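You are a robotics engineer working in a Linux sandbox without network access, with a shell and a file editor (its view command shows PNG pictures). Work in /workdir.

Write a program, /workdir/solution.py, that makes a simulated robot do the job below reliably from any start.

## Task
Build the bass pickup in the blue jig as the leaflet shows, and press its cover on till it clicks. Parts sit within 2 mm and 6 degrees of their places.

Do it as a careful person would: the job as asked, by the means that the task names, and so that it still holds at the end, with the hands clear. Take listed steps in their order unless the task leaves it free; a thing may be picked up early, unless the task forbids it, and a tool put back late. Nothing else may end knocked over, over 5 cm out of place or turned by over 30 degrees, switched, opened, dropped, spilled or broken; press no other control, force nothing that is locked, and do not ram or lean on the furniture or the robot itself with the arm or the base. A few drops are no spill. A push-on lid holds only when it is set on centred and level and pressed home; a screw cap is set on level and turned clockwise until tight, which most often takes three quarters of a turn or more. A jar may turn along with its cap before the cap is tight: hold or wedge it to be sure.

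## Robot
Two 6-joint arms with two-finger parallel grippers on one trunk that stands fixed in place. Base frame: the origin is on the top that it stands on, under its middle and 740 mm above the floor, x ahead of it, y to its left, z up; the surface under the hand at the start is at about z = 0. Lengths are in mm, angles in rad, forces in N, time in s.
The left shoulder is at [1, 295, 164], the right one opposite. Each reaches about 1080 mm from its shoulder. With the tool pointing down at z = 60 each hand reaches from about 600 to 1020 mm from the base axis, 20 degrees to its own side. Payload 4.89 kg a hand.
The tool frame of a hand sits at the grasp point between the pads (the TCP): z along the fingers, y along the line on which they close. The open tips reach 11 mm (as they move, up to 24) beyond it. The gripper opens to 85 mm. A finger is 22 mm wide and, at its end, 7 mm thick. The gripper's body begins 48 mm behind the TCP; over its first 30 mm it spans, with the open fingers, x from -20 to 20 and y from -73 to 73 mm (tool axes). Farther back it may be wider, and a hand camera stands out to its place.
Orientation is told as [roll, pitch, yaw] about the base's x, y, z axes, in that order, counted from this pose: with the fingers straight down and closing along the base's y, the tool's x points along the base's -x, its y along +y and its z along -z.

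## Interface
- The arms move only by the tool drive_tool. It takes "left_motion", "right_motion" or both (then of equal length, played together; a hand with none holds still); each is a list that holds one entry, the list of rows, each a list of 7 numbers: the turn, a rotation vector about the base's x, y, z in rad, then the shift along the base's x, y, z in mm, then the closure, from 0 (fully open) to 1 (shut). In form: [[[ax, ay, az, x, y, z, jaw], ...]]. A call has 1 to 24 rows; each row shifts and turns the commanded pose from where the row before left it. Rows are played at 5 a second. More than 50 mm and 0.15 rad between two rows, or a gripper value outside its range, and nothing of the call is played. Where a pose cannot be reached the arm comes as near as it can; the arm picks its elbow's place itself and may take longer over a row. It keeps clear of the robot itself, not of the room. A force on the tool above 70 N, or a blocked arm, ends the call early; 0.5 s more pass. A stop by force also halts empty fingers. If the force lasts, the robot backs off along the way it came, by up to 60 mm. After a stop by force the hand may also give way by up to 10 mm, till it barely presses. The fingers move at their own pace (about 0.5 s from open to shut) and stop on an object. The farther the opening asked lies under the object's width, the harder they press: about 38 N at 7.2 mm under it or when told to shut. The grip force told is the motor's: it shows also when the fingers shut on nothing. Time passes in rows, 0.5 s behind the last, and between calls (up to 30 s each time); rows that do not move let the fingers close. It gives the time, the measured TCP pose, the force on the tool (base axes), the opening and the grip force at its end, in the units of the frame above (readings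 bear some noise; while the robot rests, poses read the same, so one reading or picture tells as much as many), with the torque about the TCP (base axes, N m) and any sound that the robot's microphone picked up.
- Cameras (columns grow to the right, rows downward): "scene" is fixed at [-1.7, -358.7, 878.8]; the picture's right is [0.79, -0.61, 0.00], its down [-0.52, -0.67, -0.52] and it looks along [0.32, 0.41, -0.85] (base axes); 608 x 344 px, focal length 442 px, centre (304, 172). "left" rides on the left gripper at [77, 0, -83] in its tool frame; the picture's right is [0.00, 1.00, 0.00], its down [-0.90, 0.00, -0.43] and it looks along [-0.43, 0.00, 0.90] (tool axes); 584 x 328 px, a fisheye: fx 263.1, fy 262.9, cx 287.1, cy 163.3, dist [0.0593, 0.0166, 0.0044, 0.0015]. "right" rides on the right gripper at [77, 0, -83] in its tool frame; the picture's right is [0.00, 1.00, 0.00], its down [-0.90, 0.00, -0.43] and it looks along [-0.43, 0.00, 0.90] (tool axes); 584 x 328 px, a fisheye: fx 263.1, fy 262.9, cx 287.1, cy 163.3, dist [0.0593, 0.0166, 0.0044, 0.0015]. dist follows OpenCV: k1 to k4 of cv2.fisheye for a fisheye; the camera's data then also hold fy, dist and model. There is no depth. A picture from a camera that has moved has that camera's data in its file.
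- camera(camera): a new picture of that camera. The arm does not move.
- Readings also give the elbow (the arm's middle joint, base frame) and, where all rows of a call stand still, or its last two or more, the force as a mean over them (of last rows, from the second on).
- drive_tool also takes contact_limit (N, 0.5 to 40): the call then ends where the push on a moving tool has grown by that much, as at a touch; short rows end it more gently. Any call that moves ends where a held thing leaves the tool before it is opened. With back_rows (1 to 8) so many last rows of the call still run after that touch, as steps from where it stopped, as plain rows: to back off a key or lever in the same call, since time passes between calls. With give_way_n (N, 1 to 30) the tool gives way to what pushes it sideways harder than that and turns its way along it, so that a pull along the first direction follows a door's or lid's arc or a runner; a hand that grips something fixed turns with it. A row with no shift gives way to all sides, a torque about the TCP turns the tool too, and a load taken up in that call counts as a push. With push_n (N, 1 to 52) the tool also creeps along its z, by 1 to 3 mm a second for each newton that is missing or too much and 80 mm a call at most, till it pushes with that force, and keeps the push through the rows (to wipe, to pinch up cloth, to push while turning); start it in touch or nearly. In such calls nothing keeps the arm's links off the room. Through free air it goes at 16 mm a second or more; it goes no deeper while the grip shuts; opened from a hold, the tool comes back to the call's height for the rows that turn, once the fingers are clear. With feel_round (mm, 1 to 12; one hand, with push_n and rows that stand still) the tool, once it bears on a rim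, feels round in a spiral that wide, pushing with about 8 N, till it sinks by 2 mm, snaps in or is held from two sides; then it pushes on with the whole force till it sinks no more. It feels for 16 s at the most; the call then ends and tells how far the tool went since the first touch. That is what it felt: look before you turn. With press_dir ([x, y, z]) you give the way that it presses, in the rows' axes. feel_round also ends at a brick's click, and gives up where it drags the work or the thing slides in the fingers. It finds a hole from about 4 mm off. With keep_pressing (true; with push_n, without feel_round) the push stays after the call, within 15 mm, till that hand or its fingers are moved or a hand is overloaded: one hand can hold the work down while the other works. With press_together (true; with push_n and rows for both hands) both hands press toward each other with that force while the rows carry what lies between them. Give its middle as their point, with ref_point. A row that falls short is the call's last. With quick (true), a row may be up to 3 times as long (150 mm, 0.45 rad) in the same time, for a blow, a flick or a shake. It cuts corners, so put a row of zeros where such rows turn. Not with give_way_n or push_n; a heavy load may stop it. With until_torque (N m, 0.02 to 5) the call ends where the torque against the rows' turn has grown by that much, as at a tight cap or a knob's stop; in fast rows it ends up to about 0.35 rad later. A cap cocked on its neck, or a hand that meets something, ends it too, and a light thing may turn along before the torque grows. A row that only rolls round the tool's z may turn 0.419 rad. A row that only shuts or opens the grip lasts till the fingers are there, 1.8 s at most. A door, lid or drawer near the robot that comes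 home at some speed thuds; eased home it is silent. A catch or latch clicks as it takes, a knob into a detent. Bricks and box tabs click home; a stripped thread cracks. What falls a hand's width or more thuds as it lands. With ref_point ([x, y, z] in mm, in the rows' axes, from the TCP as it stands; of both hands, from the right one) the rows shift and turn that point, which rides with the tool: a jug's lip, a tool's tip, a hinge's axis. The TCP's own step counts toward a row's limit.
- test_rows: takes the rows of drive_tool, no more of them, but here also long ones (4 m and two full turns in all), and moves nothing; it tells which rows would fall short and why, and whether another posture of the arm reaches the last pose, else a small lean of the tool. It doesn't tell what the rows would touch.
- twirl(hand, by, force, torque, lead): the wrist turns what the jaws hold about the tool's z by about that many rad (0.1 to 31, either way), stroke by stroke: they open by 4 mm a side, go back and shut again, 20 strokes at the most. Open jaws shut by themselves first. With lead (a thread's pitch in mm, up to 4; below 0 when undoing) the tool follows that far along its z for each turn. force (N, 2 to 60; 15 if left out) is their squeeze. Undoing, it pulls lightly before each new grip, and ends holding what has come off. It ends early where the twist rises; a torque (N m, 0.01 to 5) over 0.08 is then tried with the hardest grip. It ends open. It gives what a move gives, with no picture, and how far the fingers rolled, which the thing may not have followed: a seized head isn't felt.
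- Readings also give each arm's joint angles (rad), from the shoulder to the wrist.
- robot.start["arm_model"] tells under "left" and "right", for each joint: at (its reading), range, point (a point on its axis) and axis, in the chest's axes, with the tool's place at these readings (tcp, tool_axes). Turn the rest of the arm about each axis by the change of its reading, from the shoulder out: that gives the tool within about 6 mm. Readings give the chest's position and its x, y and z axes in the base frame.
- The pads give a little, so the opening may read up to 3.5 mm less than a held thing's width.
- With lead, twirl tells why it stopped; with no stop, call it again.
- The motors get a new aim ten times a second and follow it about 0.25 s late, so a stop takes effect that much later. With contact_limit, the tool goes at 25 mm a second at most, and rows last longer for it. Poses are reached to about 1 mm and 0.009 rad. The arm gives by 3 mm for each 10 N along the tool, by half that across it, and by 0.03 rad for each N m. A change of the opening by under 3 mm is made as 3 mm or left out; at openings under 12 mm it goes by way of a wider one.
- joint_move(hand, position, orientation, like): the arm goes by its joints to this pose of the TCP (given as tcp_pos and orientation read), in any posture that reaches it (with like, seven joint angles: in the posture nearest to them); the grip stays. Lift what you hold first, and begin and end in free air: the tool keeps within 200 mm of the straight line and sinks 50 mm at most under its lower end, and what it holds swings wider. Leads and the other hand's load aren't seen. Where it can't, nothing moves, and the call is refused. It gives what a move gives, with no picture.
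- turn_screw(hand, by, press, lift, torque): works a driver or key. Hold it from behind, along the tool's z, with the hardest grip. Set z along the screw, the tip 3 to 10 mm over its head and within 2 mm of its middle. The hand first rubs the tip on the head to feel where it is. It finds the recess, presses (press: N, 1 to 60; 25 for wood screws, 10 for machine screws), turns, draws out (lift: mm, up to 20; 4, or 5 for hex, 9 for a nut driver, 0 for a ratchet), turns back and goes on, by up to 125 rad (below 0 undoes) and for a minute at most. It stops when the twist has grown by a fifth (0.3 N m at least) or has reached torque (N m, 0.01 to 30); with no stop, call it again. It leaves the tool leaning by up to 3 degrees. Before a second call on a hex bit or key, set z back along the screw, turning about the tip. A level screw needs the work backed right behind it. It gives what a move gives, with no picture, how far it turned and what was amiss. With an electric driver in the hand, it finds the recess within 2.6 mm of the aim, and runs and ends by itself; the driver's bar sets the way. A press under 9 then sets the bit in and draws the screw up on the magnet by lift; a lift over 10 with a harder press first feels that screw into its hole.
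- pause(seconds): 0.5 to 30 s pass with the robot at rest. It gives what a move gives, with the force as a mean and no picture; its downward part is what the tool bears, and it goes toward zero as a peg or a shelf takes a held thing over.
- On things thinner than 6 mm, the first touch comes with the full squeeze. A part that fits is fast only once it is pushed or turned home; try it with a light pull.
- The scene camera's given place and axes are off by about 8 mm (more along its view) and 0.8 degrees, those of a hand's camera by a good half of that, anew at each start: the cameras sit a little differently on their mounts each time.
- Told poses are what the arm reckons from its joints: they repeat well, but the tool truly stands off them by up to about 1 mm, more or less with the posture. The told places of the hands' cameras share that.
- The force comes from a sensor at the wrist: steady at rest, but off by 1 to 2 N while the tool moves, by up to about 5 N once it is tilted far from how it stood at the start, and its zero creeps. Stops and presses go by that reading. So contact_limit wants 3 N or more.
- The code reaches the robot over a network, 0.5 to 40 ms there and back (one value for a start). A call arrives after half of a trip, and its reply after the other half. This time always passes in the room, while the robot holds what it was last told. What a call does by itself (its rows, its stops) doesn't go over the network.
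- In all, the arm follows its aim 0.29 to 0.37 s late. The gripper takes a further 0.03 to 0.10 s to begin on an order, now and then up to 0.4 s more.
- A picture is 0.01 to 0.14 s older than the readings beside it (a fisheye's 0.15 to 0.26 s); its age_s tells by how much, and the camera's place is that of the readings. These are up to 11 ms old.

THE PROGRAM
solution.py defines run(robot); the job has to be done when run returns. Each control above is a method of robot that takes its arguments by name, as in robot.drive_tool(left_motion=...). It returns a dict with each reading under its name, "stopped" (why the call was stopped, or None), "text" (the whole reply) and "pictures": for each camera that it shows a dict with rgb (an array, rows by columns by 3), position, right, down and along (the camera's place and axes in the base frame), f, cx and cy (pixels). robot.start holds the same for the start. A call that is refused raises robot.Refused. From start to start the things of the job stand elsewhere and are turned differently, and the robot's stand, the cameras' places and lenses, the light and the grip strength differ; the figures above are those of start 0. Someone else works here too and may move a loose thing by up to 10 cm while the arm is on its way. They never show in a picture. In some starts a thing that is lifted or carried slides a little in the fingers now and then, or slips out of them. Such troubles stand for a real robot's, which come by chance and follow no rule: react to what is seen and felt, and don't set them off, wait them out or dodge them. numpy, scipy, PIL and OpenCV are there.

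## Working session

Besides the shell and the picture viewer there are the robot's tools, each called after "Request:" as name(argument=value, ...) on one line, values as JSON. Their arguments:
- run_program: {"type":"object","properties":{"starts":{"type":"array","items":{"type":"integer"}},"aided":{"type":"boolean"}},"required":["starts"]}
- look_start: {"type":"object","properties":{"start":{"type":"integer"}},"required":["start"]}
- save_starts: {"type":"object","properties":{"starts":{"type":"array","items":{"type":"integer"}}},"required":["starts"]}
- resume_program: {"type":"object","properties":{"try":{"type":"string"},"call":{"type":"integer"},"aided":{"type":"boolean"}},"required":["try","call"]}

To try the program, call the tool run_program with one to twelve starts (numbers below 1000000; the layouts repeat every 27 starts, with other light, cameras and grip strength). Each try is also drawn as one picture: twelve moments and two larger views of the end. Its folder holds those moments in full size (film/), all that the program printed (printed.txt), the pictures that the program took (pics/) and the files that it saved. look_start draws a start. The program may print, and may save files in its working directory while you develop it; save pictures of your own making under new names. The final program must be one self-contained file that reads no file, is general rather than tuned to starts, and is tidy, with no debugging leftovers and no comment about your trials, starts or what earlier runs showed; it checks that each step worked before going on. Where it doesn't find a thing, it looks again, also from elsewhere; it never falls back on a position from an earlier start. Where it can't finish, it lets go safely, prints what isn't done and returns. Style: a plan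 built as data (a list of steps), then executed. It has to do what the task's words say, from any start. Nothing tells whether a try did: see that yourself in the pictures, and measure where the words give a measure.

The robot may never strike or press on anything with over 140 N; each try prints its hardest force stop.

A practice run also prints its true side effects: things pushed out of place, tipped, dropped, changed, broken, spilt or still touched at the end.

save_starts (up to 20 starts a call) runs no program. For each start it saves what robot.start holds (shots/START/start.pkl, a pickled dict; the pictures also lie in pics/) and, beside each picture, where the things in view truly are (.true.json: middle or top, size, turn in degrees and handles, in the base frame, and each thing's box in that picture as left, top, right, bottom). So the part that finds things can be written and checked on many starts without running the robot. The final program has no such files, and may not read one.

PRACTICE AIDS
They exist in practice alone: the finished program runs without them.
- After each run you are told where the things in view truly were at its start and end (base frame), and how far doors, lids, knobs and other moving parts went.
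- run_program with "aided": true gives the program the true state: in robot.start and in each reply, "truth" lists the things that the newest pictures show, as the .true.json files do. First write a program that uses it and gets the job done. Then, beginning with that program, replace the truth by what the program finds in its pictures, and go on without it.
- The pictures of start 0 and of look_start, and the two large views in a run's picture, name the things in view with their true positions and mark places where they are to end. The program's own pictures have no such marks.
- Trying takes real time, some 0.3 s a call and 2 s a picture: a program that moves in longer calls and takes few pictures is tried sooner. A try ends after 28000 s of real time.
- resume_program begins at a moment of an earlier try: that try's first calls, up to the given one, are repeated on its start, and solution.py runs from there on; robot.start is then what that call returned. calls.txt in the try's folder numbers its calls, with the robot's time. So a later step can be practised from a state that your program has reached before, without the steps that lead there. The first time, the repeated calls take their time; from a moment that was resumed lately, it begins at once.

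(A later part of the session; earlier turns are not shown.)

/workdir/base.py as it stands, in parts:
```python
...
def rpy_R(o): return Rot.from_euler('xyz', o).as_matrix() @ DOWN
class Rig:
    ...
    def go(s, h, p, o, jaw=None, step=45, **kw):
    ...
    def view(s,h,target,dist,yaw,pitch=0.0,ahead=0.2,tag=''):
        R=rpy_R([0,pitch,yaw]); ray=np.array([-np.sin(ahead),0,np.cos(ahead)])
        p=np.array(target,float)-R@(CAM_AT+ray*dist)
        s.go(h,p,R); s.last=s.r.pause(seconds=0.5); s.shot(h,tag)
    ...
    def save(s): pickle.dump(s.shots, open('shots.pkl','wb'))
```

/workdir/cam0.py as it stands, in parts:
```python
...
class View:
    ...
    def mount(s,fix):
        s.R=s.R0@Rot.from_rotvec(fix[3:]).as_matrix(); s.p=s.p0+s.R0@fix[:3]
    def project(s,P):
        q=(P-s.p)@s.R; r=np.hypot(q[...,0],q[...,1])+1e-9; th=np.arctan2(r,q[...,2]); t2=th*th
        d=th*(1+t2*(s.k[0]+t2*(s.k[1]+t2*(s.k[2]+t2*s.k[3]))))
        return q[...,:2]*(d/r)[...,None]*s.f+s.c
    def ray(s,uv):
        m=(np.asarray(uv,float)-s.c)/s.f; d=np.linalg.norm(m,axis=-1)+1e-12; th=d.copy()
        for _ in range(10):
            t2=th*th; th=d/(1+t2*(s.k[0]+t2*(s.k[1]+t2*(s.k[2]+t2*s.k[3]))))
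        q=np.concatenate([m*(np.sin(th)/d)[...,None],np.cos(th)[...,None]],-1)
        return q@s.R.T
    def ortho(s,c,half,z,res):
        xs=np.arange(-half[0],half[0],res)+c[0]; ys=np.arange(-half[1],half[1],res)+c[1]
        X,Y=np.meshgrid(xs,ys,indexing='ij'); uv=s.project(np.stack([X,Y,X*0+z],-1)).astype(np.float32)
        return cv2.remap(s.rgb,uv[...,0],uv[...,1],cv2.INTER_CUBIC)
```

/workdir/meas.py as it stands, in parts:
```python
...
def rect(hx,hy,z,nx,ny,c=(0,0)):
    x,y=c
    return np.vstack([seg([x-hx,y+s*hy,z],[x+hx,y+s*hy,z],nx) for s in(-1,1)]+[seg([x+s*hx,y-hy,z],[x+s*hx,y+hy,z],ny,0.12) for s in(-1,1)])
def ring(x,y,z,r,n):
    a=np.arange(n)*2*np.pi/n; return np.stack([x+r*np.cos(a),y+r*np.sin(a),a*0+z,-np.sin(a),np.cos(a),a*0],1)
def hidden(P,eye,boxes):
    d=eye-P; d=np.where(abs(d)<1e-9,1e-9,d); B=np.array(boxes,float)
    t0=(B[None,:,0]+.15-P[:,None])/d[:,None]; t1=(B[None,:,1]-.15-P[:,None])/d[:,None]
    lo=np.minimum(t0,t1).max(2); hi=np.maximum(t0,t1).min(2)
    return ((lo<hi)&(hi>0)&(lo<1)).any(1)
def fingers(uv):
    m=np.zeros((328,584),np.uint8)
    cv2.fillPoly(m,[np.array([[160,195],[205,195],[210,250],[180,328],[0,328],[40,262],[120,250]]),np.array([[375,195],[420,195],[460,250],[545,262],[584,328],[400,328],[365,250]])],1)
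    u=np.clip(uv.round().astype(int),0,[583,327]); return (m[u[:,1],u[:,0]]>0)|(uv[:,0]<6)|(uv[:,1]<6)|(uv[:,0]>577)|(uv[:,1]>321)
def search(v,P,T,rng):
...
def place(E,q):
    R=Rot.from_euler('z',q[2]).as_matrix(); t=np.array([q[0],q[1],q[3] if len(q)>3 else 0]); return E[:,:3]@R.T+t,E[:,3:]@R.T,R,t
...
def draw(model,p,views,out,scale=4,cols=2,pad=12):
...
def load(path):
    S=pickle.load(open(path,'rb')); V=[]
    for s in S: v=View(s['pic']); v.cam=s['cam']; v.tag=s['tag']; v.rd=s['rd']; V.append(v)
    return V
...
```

View /workdir/v/a.png

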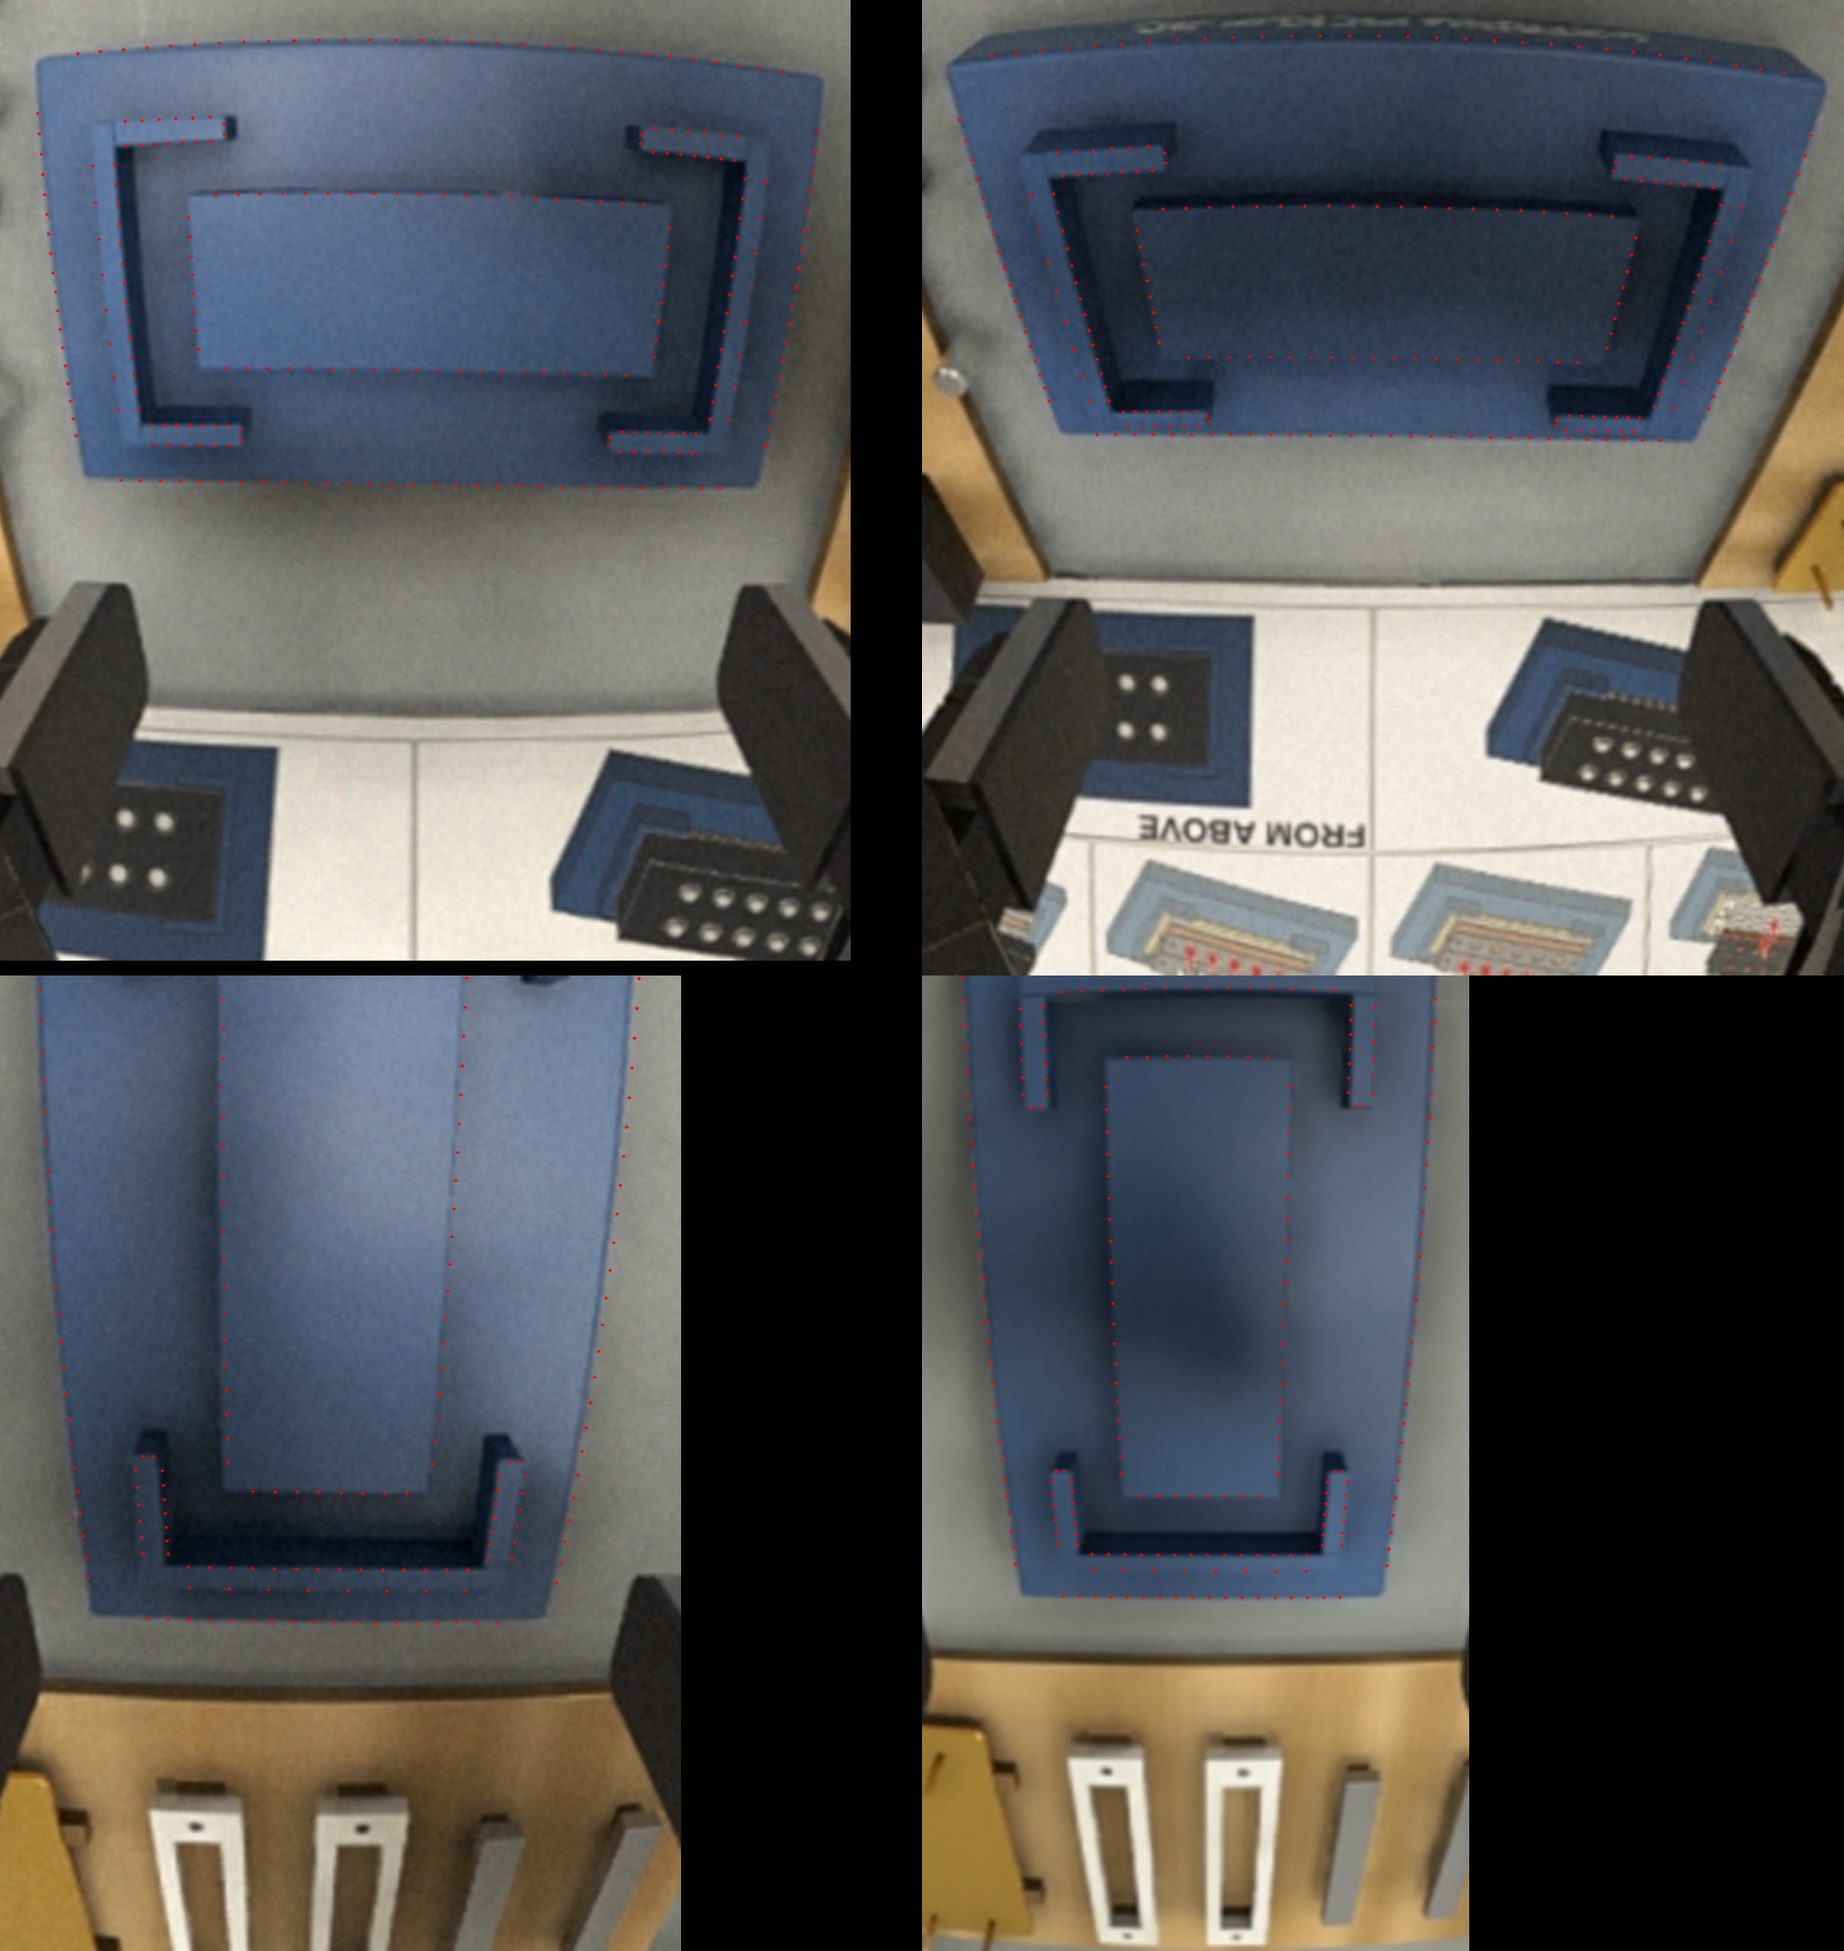

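```bash
cd /workdir; cat >> meas.py <<'E'
def fit2(model,par,free,views,fixes,rngs=(3,2,1.5,1.5),sig=(0.6,0.002),verbose=True):
    names=[k for k in free if k in par]; cams=[k[3:] for k in free if k.startswith('fix')]; nv=len(views); n0=len(names); n1=n0+6*len(cams)
    sc=np.array([1,1,1,.01,.01,.01]); pri=np.tile(sc/np.repeat(sig,3),nv)*1.5
    def unpack(x):
        p=dict(par); p.update(zip(names,x)); f=dict(fixes)
        for j,c in enumerate(cams): f[c]=x[n0+6*j:n0+6*j+6]*sc
        for j,v in enumerate(views): v.slack=x[n1+6*j:n1+6*j+6]*sc; v.mount(f[v.cam]+v.slack)
        return p,f
    x=np.r_[[par[k] for k in names],*[fixes[c]/sc for c in cams],np.zeros(6*nv)]
    for rng in rngs:
        p,f=unpack(x); E,B=model(p); P,T,R,t=place(E,[p['x'],p['y'],p['yaw'],p['z']]); obs=[]
        for v in views:
            ok=~hidden(E[:,:3],(v.p-t)@R,B)&~fingers(v.project(P)); i=np.where(ok)[0]
            obs.append((i,*search(v,P[i],T[i],rng)))
        def res(x):
            p,f=unpack(x); E,B=model(p); P=place(E,[p['x'],p['y'],p['yaw'],p['z']])[0]
            return np.concatenate([((v.project(P[i])-uv)*n).sum(1)*w for v,(i,uv,n,w) in zip(views,obs)])
        vid=np.concatenate([np.full(len(o[0]),j) for j,o in enumerate(obs)])
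        for it in range(4):
            r=res(x); J=np.zeros((len(r),len(x)))
            for k in range(n1): d=x.copy(); d[k]+=1e-4; J[:,k]=(res(d)-r)/1e-4
            for k in range(6): d=x.copy(); d[n1+k::6]+=1e-4; J[np.arange(len(r)),n1+6*vid+k]=(res(d)-r)/1e-4
            W=1/(1+(r/max(.25,rng/5))**2); A=J.T@(J*W[:,None]); b=J.T@(r*W)
            A[n1:,n1:]+=np.diag(pri**2); b[n1:]+=pri**2*x[n1:]; x=x-np.linalg.solve(A+np.eye(len(x))*.05,b)
    p,f=unpack(x)
    if verbose: print('med',np.median(abs(r[r!=0])).round(3),{k:round(float(p[k]),4 if k=='yaw' else 2) for k in names},{c:np.round(f[c]*[1,1,1,57.3,57.3,57.3],2).tolist() for c in cams})
    return p,f
E
sed -i "s/p\['fz'\]/p['bz']/g" meas.py
cat > m1.py <<'E'
from meas import *
V=load('runs/005_start0/shots.pkl'); J=[v for v in V if v.tag=='jig']
p,fx=pickle.load(open('jigfit.pkl','rb')); p.update(x=310,y=135,yaw=-np.pi/2,h=34,bz=22,pz=28)
p,fx=fit2(jig,p,['fixleft','fixright','bx','by','bz','px','py','pz','ix','iy','t','a'],J,fx,(3,2,2,1.5,1.5,1.2))
for v in J: print(v.cam,np.round(v.R0@v.slack[:3],2),np.round(v.R0@v.slack[3:]*1000,1))
pickle.dump((p,fx),open('jigfit2.pkl','wb'))
def plate(p):
    return np.vstack([rect(p['hx'],p['hy'],p['h'],30,16),rect(p['hx'],p['hy'],15,30,16)]),[[[-p['hx'],-p['hy'],15],[p['hx'],p['hy'],p['h']]]]
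W=[v for v in V if v.tag=='plate']
q,_=fit2(plate,dict(x=410,y=340,yaw=-np.pi/2,z=0,hx=62,hy=29,h=17.5),['x','y','yaw','hx','hy','h'],W,fx)
def plate2(p):
    E,B=plate(p); return np.vstack([E]+[ring(a*52,b*13,z,1.5,4) for a in(-1,1) for b in(-1,1) for z in (p['h'],35.5)]),B
draw(plate2,q,W[:4],'v/a.png',3)
def spacer(p):
    hx,hy,sx,sy,h=p['hx'],p['hy'],p['sx'],p['sy'],p['h']; E=[];B=[]
    for y in(-22,22):
        E+=[rect(hx,hy,h,30,8,(0,y)),rect(sx,sy,h,24,5,(0,y)),ring(p['px'],y,h,p['r'],12),ring(-p['px'],y,h,p['r'],12)]
    return np.vstack(E),[[[0,0,0],[1,1,1]]]
W=[v for v in V if v.tag=='spacer']
q,_=fit2(spacer,dict(x=319,y=340,yaw=-np.pi/2,z=0,hx=57,hy=12,h=21,sx=44.5,sy=6.5,px=52,r=2),['x','y','yaw','hx','hy','h','sx','sy','px','r'],W,fx)
def coil(p):
    hx,hy,h=p['hx'],p['hy'],p['h']; E=[]
    for y in(-26,26):
        E+=[rect(hx,hy,h,30,8,(0,y)),ring(p['px'],y,h,p['r'],12),ring(-p['px'],y,h,p['r'],12)]+[ring(k*p['pitch'],y,h,p['R'],20) for k in range(-2,3)]
    return np.vstack(E),[[[0,0,0],[1,1,1]]]
W=[v for v in V if v.tag=='coil']
q,_=fit2(coil,dict(x=329,y=-70,yaw=-np.pi/2,z=0,hx=57,hy=12,h=21,pitch=18,R=5.2,px=52,r=2),['x','y','yaw','hx','hy','h','pitch','R','px','r'],W,fx)
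def cover(p):
    hx,hy,h=p['hx'],p['hy'],p['h']; E=[rect(hx,hy,h,30,14),rect(hx,hy,8,30,14)]+[ring(k*p['pitch'],s*p['row'],h,p['R'],20) for k in range(-2,3) for s in(-1,1)]
    return np.vstack(E),[[[-hx,-hy,8],[hx,hy,h]]]
W=[v for v in V if v.tag=='cover']
q,_=fit2(cover,dict(x=418,y=-70,yaw=-np.pi/2,z=0,hx=60,hy=28,h=32,pitch=18,R=5.5,row=13),['x','y','yaw','hx','hy','h','pitch','R','row'],W,fx,(12,8,6,4,3,2,1.5))
draw(cover,q,W[:4],'v/b.png',2)
E
time python3 m1.py
```

```text
med 0.176 {'bx': 85.01, 'by': 50.02, 'bz': 22.27, 'px': 50.22, 'py': 18.87, 'pz': 28.44, 'ix': 63.55, 'iy': 30.19, 't': 4.73, 'a': 40.64} {'left': [-4.48, 4.72, 7.68, -0.2, 0.41, -0.76], 'right': [2.53, 1.83, -0.53, -0.41, 0.09, 0.03]}
left [-0.24 -0.42 -0.09] [-0.7  0.5 -0.2]
left [-1.04 -0.18  0.02] [-0.6  2.1  0.3]
left [-0.55 -0.14 -0.12] [-0.4  1.1  0.3]
left [-0.28 -0.23 -0.26] [-0.5  0.6 -0. ]
left [-0.86 -0.69  0.09] [-1.5  1.6  0. ]
left [-1.08 -0.73  0.32] [-1.9  2.5 -0.5]
left [-0.46 -0.18 -0.05] [-0.4  0.8 -0. ]
left [-0.34 -0.26  0.09] [-0.7  1.  -0.1]
left [-0.03 -0.35 -0.18] [-0.7  0.1  0. ]
left [-0.9   0.02  0.09] [-0.1  1.5  0.3]
right [-0.06 -0.07 -0.18] [-0.1  0.2 -0.1]
right [-0.41 -0.11  0.02] [-0.5  0.8  0.1]
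right [-0.06 -0.03 -0.08] [-0.1 -0.  -0. ]
right [-0.14 -0.33  0.28] [-0.9  0.3 -0.1]
right [-0.08 -0.16 -0.08] [-0.3  0.3  0. ]
med 0.195 {'x': 410.86, 'y': 340.67, 'yaw': -1.5709, 'hx': 63.95, 'hy': 29.96, 'h': 15.05} {}
med 0.179 {'x': 318.59, 'y': 341.44, 'yaw': -1.5717, 'hx': 57.02, 'hy': 12.0, 'h': 23.22, 'sx': 44.66, 'sy': 6.51, 'px': 51.03, 'r': 1.85} {}
med 0.155 {'x': 328.98, 'y': -69.59, 'yaw': -1.571, 'hx': 57.0, 'hy': 12.0, 'h': 22.86, 'pitch': 18.02, 'R': 4.96, 'px': 51.05, 'r': 1.66} {}
med 0.198 {'x': 417.45, 'y': -69.73, 'yaw': -1.5705, 'hx': 62.19, 'hy': 28.74, 'h': 30.1, 'pitch': 18.29, 'R': 5.7, 'row': 12.66} {}
real	0m2.947s
user	0m4.619s
sys	0m0.193s
```

View /workdir/v/a.png

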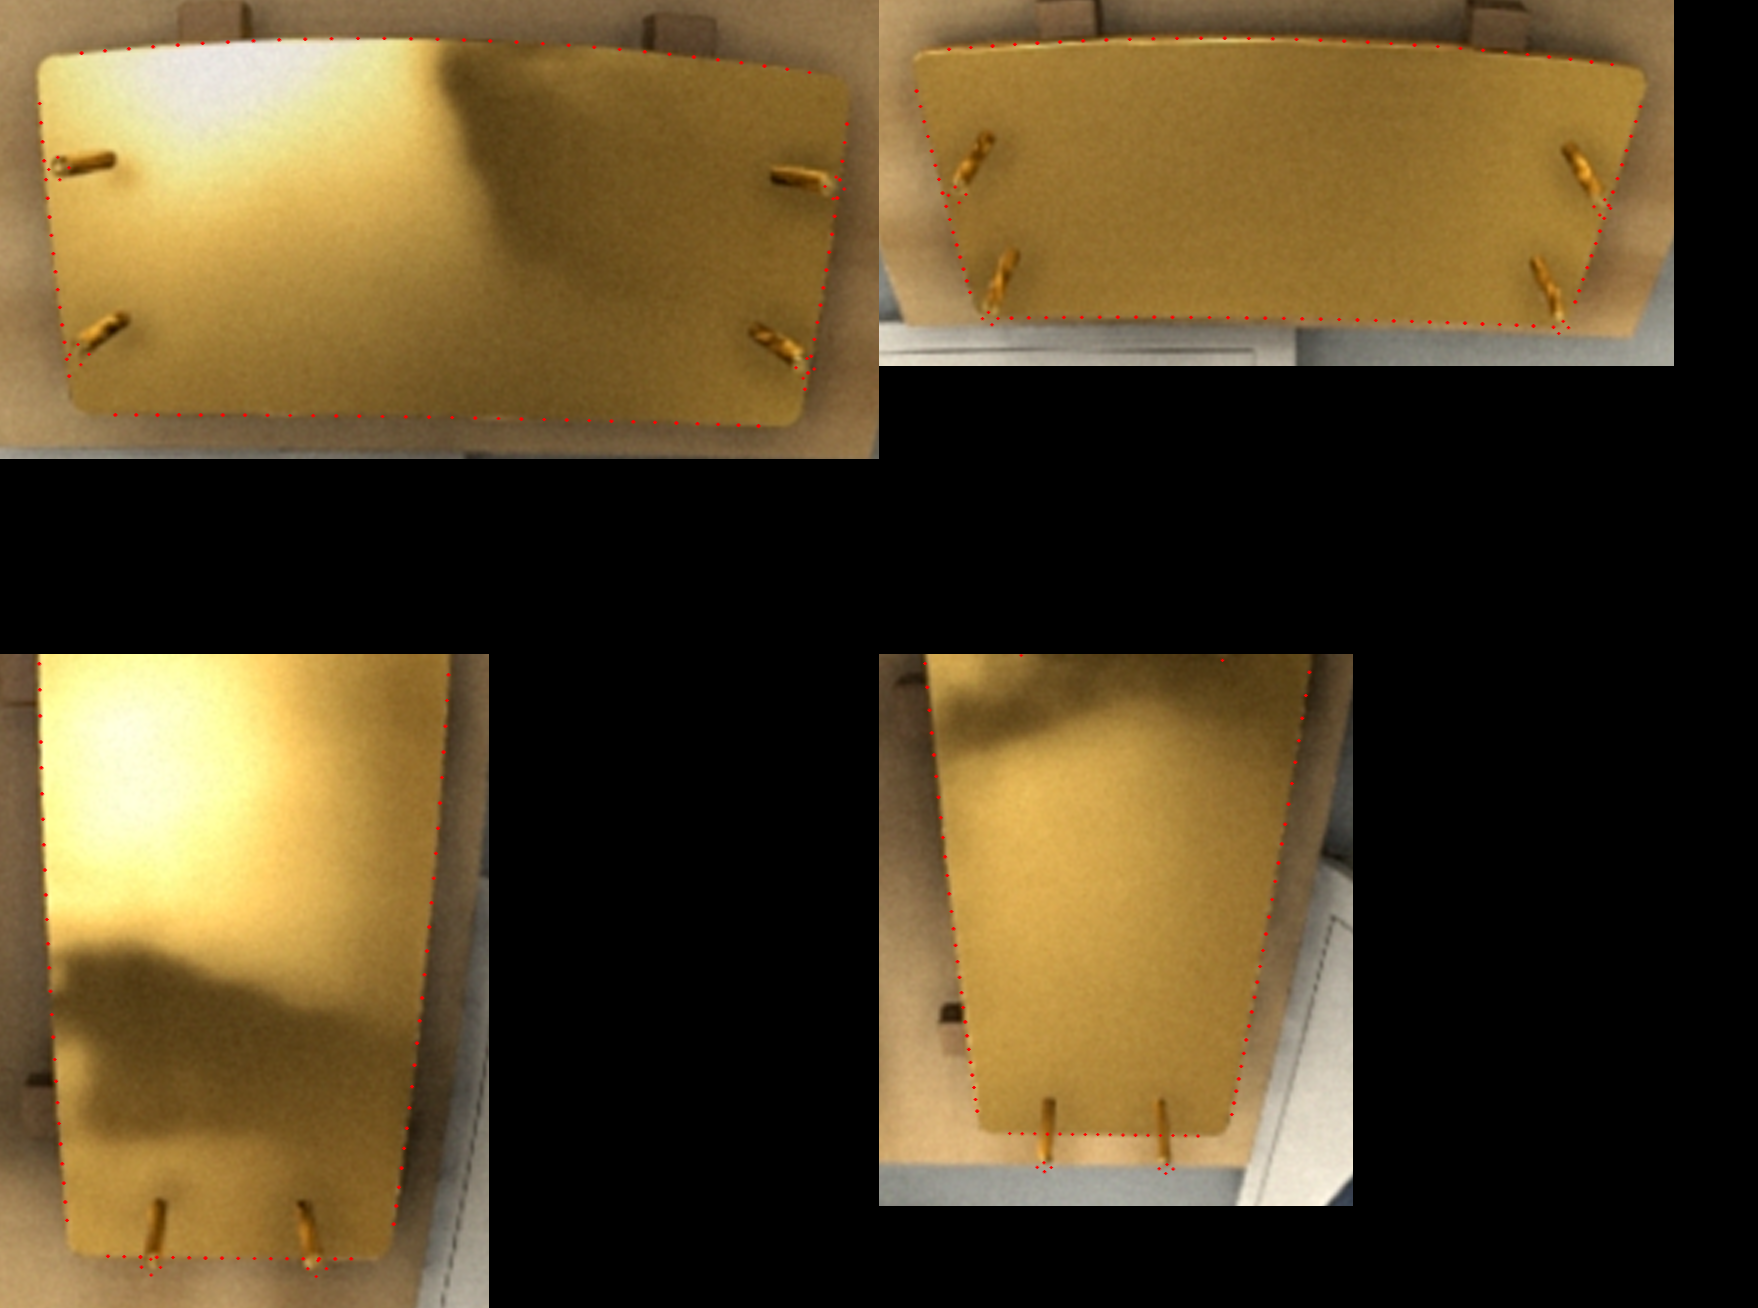

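View /workdir/v/b.png

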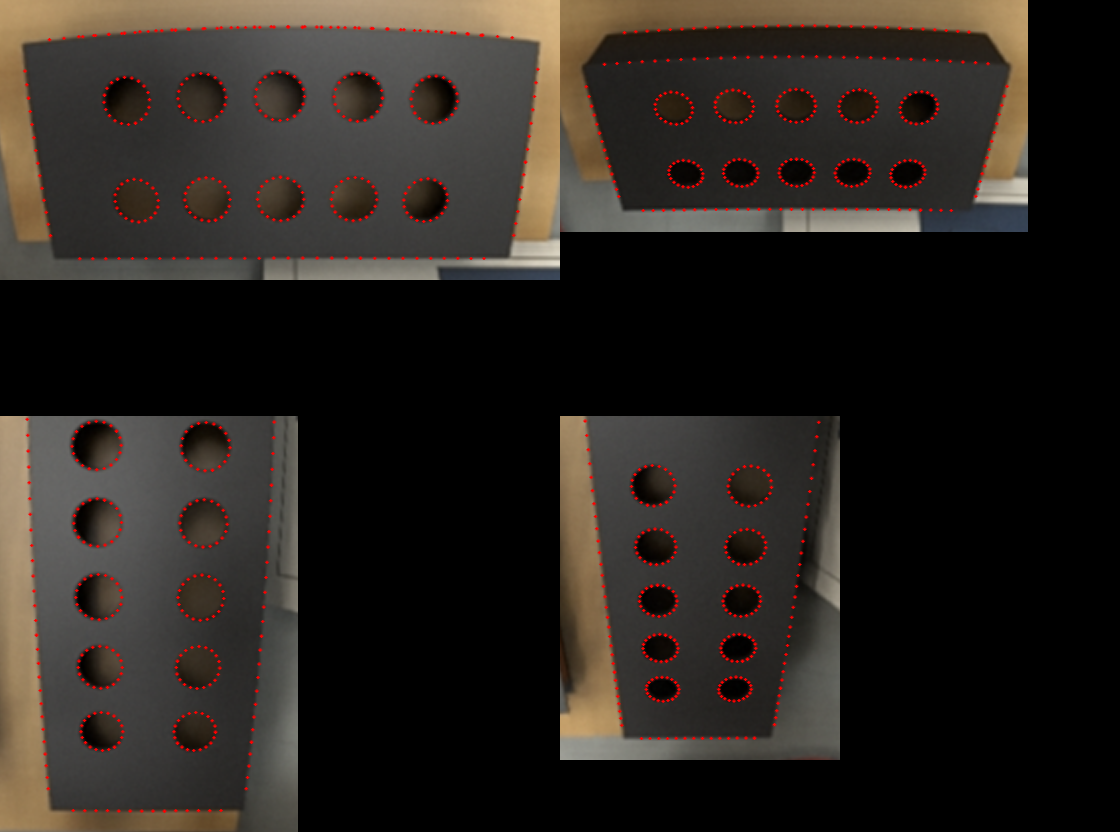

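```bash
cd /workdir; cat > m2.py <<'E'
exec(open('m1.py').read().split("V=load")[0])
src=open('m1.py').read()
V=load('runs/005_start0/shots.pkl'); J=[v for v in V if v.tag=='jig']
p,fx=pickle.load(open('jigfit2.pkl','rb')); p.update(h=32,bz=20,pz=26)
for c in fx: fx[c][:3]+=np.array([0,-.43,.9])*2.2
p,fx=fit2(jig,p,['fixleft','fixright','bx','by','h','px','py','pz','ix','iy','t','a'],J,fx,(3,2,2,1.5,1.5,1.2))
pickle.dump((p,fx),open('jigfit3.pkl','wb'))
def plate(p): return rect(p['hx'],p['hy'],p['h'],30,16),[[[0,0,0],[1,1,1]]]
W=[v for v in V if v.tag=='plate']
q,_=fit2(plate,dict(x=410,y=340,yaw=-np.pi/2,z=0,hx=62,hy=29,h=16.5),['x','y','yaw','hx','hy','h'],W,fx)
def pins(p):
    E=[rect(p['hx'],p['hy'],p['h'],30,16)]
    for a in(-1,1):
        for b in(-1,1):
            E+=[ring(a*51,b*12.5,p['h'],1.25,4),ring(a*51,b*12.5,35.5,1.25,4)]
    return np.vstack(E),[[[0,0,0],[1,1,1]]]
ims=[]
for v in W[:2]+W[3:4]:
  for a,b in ((1,1),(-1,1),(-1,-1),(1,-1)):
    E=np.vstack([ring(a*51,b*12.5,z,1.25,8) for z in (q['h'],35.5)]); P=place(E,[q['x'],q['y'],q['yaw'],0])[0]; uv=v.project(P); c=uv.mean(0).round().astype(int)
    im=cv2.resize(cv2.getRectSubPix(v.rgb,(41,41),tuple(map(float,c))),None,fx=9,fy=9,interpolation=cv2.INTER_CUBIC)
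    for u in uv: cv2.circle(im,tuple(np.round((u-c+20.5)*9).astype(int)),1,(255,0,0),-1)
    ims.append(im)
Image.fromarray(np.vstack([np.hstack(ims[i*4:i*4+4]) for i in range(3)])).save('v/a.png')
exec(src[src.index('def spacer'):].replace('px=52','px=51').replace('row=13','row=12.5').replace('h=32','h=30').replace('hx=60','hx=61'))
def rack(p):
    E=[ring(k*p['pitch'],s*p['row'],p['h'],p['R'],20) for k in range(-2,3) for s in(-1,1)]
    return np.vstack(E),[[[0,0,0],[1,1,1]]]
W=[v for v in V if v.tag=='rack']
q,_=fit2(rack,dict(x=230,y=-70,yaw=-np.pi/2,z=0,h=14,pitch=32,R=5.2,row=20),['x','y','yaw','h','pitch','R','row'],W,fx,(6,4,3,2,1.5))
W=[v for v in V if v.tag=='wide']
for v in W: v.mount(fx[v.cam])
o=[W[0].ortho([300,-100],[230,200],8,.5),W[3].ortho([300,260],[230,200],8,.5)]
V[0].mount(fx['left'])
Image.fromarray(np.hstack(o)).save('v/b.png')
E
time python3 m2.py
```

```text
med 0.179 {'bx': 85.29, 'by': 50.18, 'h': 31.82, 'px': 50.39, 'py': 18.94, 'pz': 26.18, 'ix': 63.75, 'iy': 30.29, 't': 4.73, 'a': 40.75} {'left': [-4.49, 3.83, 9.14, -0.22, 0.41, -0.75], 'right': [2.53, 0.76, 0.81, -0.44, 0.09, 0.03]}
med 0.215 {'x': 410.72, 'y': 340.65, 'yaw': -1.5709, 'hx': 63.11, 'hy': 29.62, 'h': 14.92} {}
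med 0.174 {'x': 318.67, 'y': 341.31, 'yaw': -1.5718, 'hx': 56.99, 'hy': 11.99, 'h': 21.61, 'sx': 44.63, 'sy': 6.51, 'px': 51.0, 'r': 1.85} {}
med 0.158 {'x': 328.98, 'y': -69.64, 'yaw': -1.5711, 'hx': 57.0, 'hy': 12.0, 'h': 21.21, 'pitch': 18.01, 'R': 4.96, 'px': 51.04, 'r': 1.66} {}
med 0.2 {'x': 417.17, 'y': -69.49, 'yaw': -1.5706, 'hx': 61.67, 'hy': 28.52, 'h': 29.6, 'pitch': 18.14, 'R': 5.65, 'row': 12.55} {}
med 0.17 {'x': 229.71, 'y': -69.18, 'yaw': -1.5704, 'h': 12.32, 'pitch': 32.49, 'R': 5.06, 'row': 20.29} {}
real	0m3.137s
user	0m4.974s
sys	0m0.168s
```

View /workdir/v/a.png

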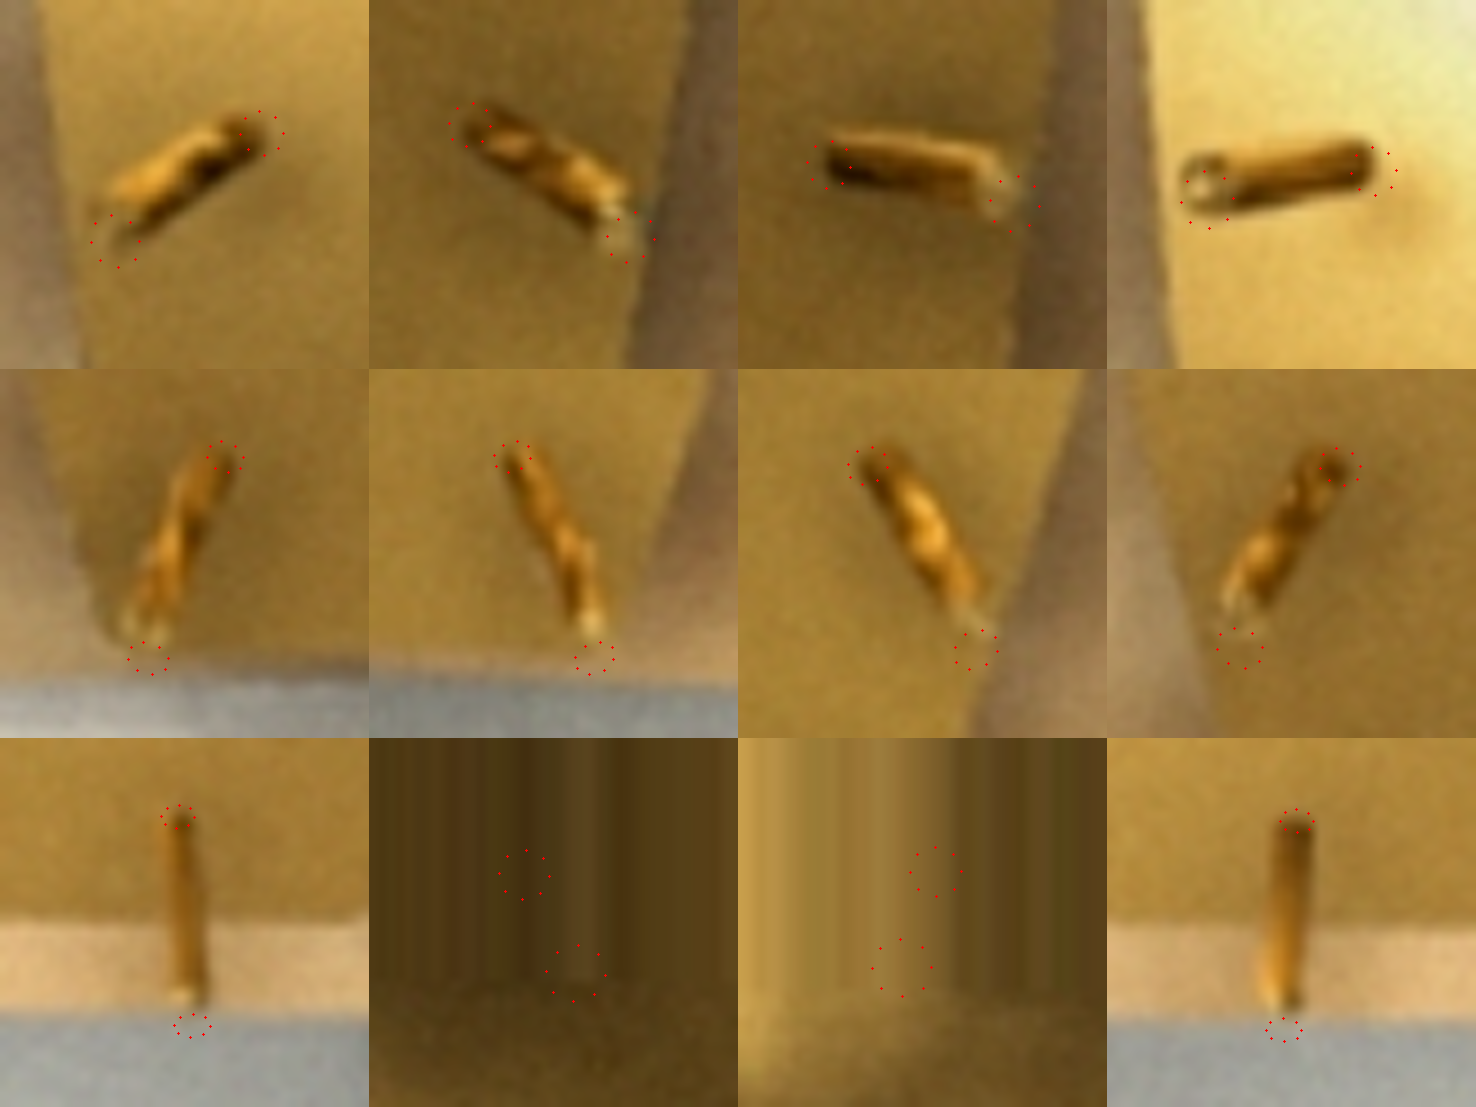

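View /workdir/v/b.png

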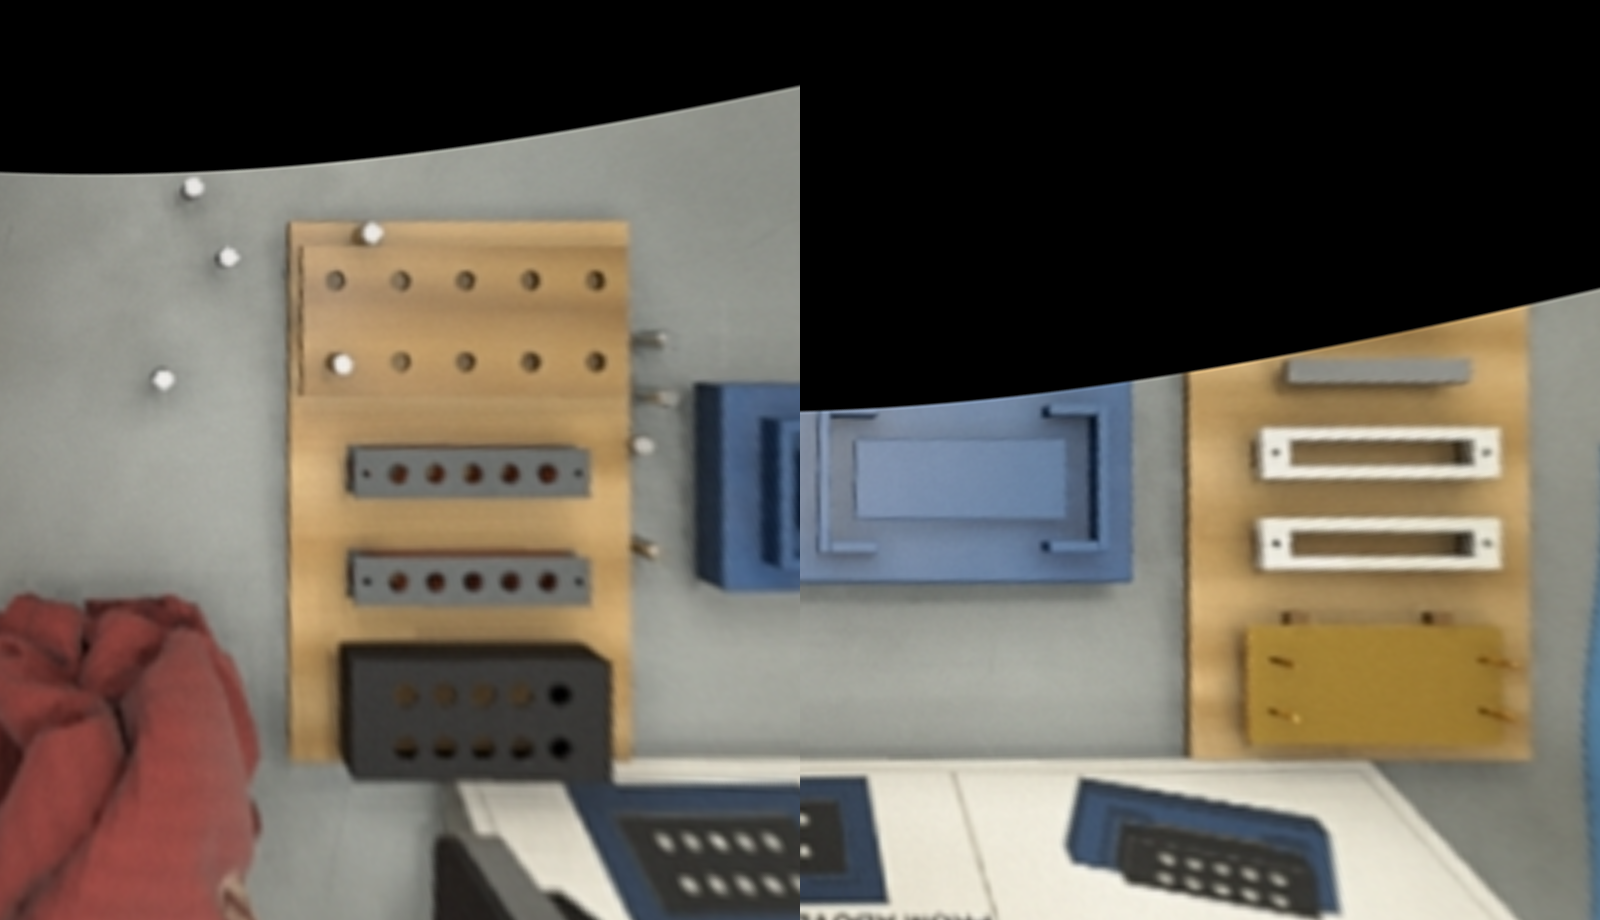

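```bash
cd /workdir; cat > m3.py <<'E'
from meas import *
V=load('runs/005_start0/shots.pkl')+load('runs/003_start0/shots.pkl'); p,fx=pickle.load(open('jigfit3.pkl','rb'))
for v in V: v.mount(fx[v.cam])
# cloth hull
xs=np.arange(330,600,10.);ys=np.arange(-400,-140,10.);zs=np.arange(0,260,5.)
G=np.stack(np.meshgrid(xs,ys,zs,indexing='ij'),-1); occ=np.ones(G.shape[:3],bool)
offs={1:(50,-50),3:(50,-50),4:(50,-200),5:(50,-50),7:(50,-300),9:(50,-50),10:(0,0),12:(50,-50),16:(0,0),17:(0,0),19:(0,0),21:(50,-50),22:(50,-50),24:(0,0),25:(0,0)}
votes=np.zeros(occ.shape);n=0
for s,o in offs.items():
    p=pickle.load(open(f'shots/{s}/start.pkl','rb'))['pictures']['scene']; im=p['rgb'].astype(float)
    red=((im[...,0]>1.55*im[...,1])&(im[...,2]>.7*im[...,1])).astype(np.uint8); red=cv2.morphologyEx(red,cv2.MORPH_CLOSE,np.ones((11,11)))
    q=(G+[*o,0]-p['position'])@np.array([p['right'],p['down'],p['along']]).T; u=(q[...,0]/q[...,2]*p['f']+p['cx']).round().astype(int).clip(0,607); w=(q[...,1]/q[...,2]*p['f']+p['cy']).round().astype(int).clip(0,343)
    votes+=red[w,u]; n+=1
H=((votes>=n-3)*zs).max(2).astype(int)
print('    ',*[f'{y:4.0f}' for y in ys[::2]])
for i in range(0,len(xs),2): print(f'{xs[i]:4.0f}',*[f'{h:4d}' for h in H[i,::2]])
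# leaflet: photo-consistency over lean and foot
W=[V[45],V[46],V[47],V[48],V[50]]
best=[]
for x0 in range(440,470,2):
  for lean in range(20,45,1):
    a=np.radians(lean); s,y=np.meshgrid(np.arange(20,200,2.),np.arange(40,220,2.),indexing='ij'); P=np.stack([x0+s*np.sin(a),y,s*np.cos(a)],-1)
    I=[]
    for v in W[1:3]+[V[50]]:
        uv=v.project(P); g=cv2.remap(v.img.mean(2),uv[...,0].astype('f4'),uv[...,1].astype('f4'),1); g[fingers(uv.reshape(-1,2)).reshape(g.shape)]=np.nan; I.append(g)
    best.append((np.nanmean(abs(I[0]-I[1]))+np.nanmean(abs(I[0]-I[2])),x0,lean))
print(sorted(best)[:3]); _,x0,lean=min(best); a=np.radians(lean)
v=V[46]
for uv in ([(960-700)/1.2,(540-393)/1.2],[(918-700)/1.2,(785-393)/1.2]):
    d=v.ray(uv); n=np.array([np.cos(a),0,-np.sin(a)]); print(v.p+d*((np.array([x0,0,0])-v.p)@n)/(d@n))
v=V[48]
for uv in ([584-290/1.6,328-15/1.6],[584-308/1.6,328-450/1.6]):
    d=v.ray(uv); print(v.p+d*((np.array([x0,0,0])-v.p)@n)/(d@n))
E
python3 m3.py
cat base.py > solution.py; cat >> solution.py <<'E'
def run(robot):
    g=Rig(robot)
    g.go('left',[330,135,200],[0,0,0]); g.go('left',[330,500,200],[0,0,0])
    g.go('right',[330,-250,200],[0,0,0])
    def test(h,p,yaw,tilt):
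        R=rpy_R([0,tilt,yaw]); p=np.array(p,float); p0,R0=g.cmd[h]
        up=p-R[:,2]*60
        rows=[[0,0,yaw,0,0,0,.7],[*Rot.from_matrix(R@rpy_R([0,0,yaw]).T).as_rotvec(),0,0,0,.7],[0,0,0,*(up+[0,0,40]-p0),.7],[0,0,0,0,0,-40,.7],[0,0,0,*(p-up),.7]]
        r=robot.test_rows(**{h+'_motion':[[list(map(float,x)) for x in rows]]}); return r
    print(test('right',[173,-412,35],0,0))
    for p in ([63,-203],[173,-412],[222,-410],[280,-500],[207,-357],[253,-428],[73,-175],[120,-200]):
        az=np.arctan2(p[1]+420,p[0]-60)
        for name,yaw,tilt in [('v',az+np.pi,0),('v',az+np.pi/2,0),('v',az,0)]+[(f'out{t}',az+np.pi+d,-t) for t in (.3,.55) for d in (-.6,0,.6)]+[(f'in{t}',az,t) for t in (.3,.55,.8)]:
            yaw=(yaw-.7+np.pi)%(2*np.pi)-np.pi+.7
            t=test('right',[*p,35],yaw,tilt)['text']; print(p,name,round(yaw,2),t.replace('right hand would fall short: ','').replace(' (1 is at the shoulder)','').replace('the arm would meet','')[:110])
    g.go('right',[330,-250,200],[0,0,1.57]); g.view('right',[50,0,50],300,2.4,-0.3,.3,'stand')
    g.view('right',[50,0,50],300,1.9,-0.5,.3,'stand')
    g.go('right',[330,-250,200],[0,0,1.0]);g.go('right',[330,-600,200],[0,0,0])
    g.go('left',[330,135,200],[0,0,0])
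    for p in ([63,-203],[173,-412],[222,-410],[280,-500],[207,-357],[253,-428],[73,-175],[120,-200]):
        for yaw,tilt in [(-1.57,0),(-3.14,0),(-1.57,-.3),(-1.57,-.55)]:
            t=test('left',[*p,35],yaw,tilt)['text']; print('L',p,tilt,round(yaw,2),t.replace('left hand would fall short: ','').replace(' (1 is at the shoulder)','').replace('the arm would meet','')[:90])
    g.save()
E
```

```text
     -400 -380 -360 -340 -320 -300 -280 -260 -240 -220 -200 -180 -160
 330    0    0    0    0    0    0    0    0    0    0    0    0    0
 350    0    0    0    0    0    0    0   90   95  100  100    0    0
 370    0    0    0    0    0   70   80   95  115  115  120    0    0
 390    0   25   40   50   60   75   95  110  120  120  130    0    0
 410   15   20   35   50   70   85  100  115  135  140  145   45    0
 430   10   30   55   65   80   95  115  130  150  150  155   60    0
 450    0   40   60   75   95  110  130  145  155  155  120   75    0
 470    0   30   70   90  110  125  140  145  145  140  115   65    0
 490    0   30   65   85  115  130  130  135  140  135  125   40    0
 510    0    0   50   70  105  120  125  125  120  120  100    0    0
 530    0    0   30   60   90  100  115  115  115   90    0    0    0
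 550    0    0   15   35   65   85  100  100    0    0    0    0    0
 570    0    0    0   15   40   55   70    0    0    0    0    0    0
 590    0    0    0    0   10    0    0    0    0    0    0    0    0
[(np.float32(30.520374), 448, 29), (np.float32(30.548359), 450, 28), (np.float32(30.622591), 446, 30)]
[453.44016129 -76.64774147   9.81431077]
[591.56473941 -74.34396807 258.99764587]
[597.55609057 345.45151358 269.80632948]
[454.13499422 346.29000759  11.06782254]
```

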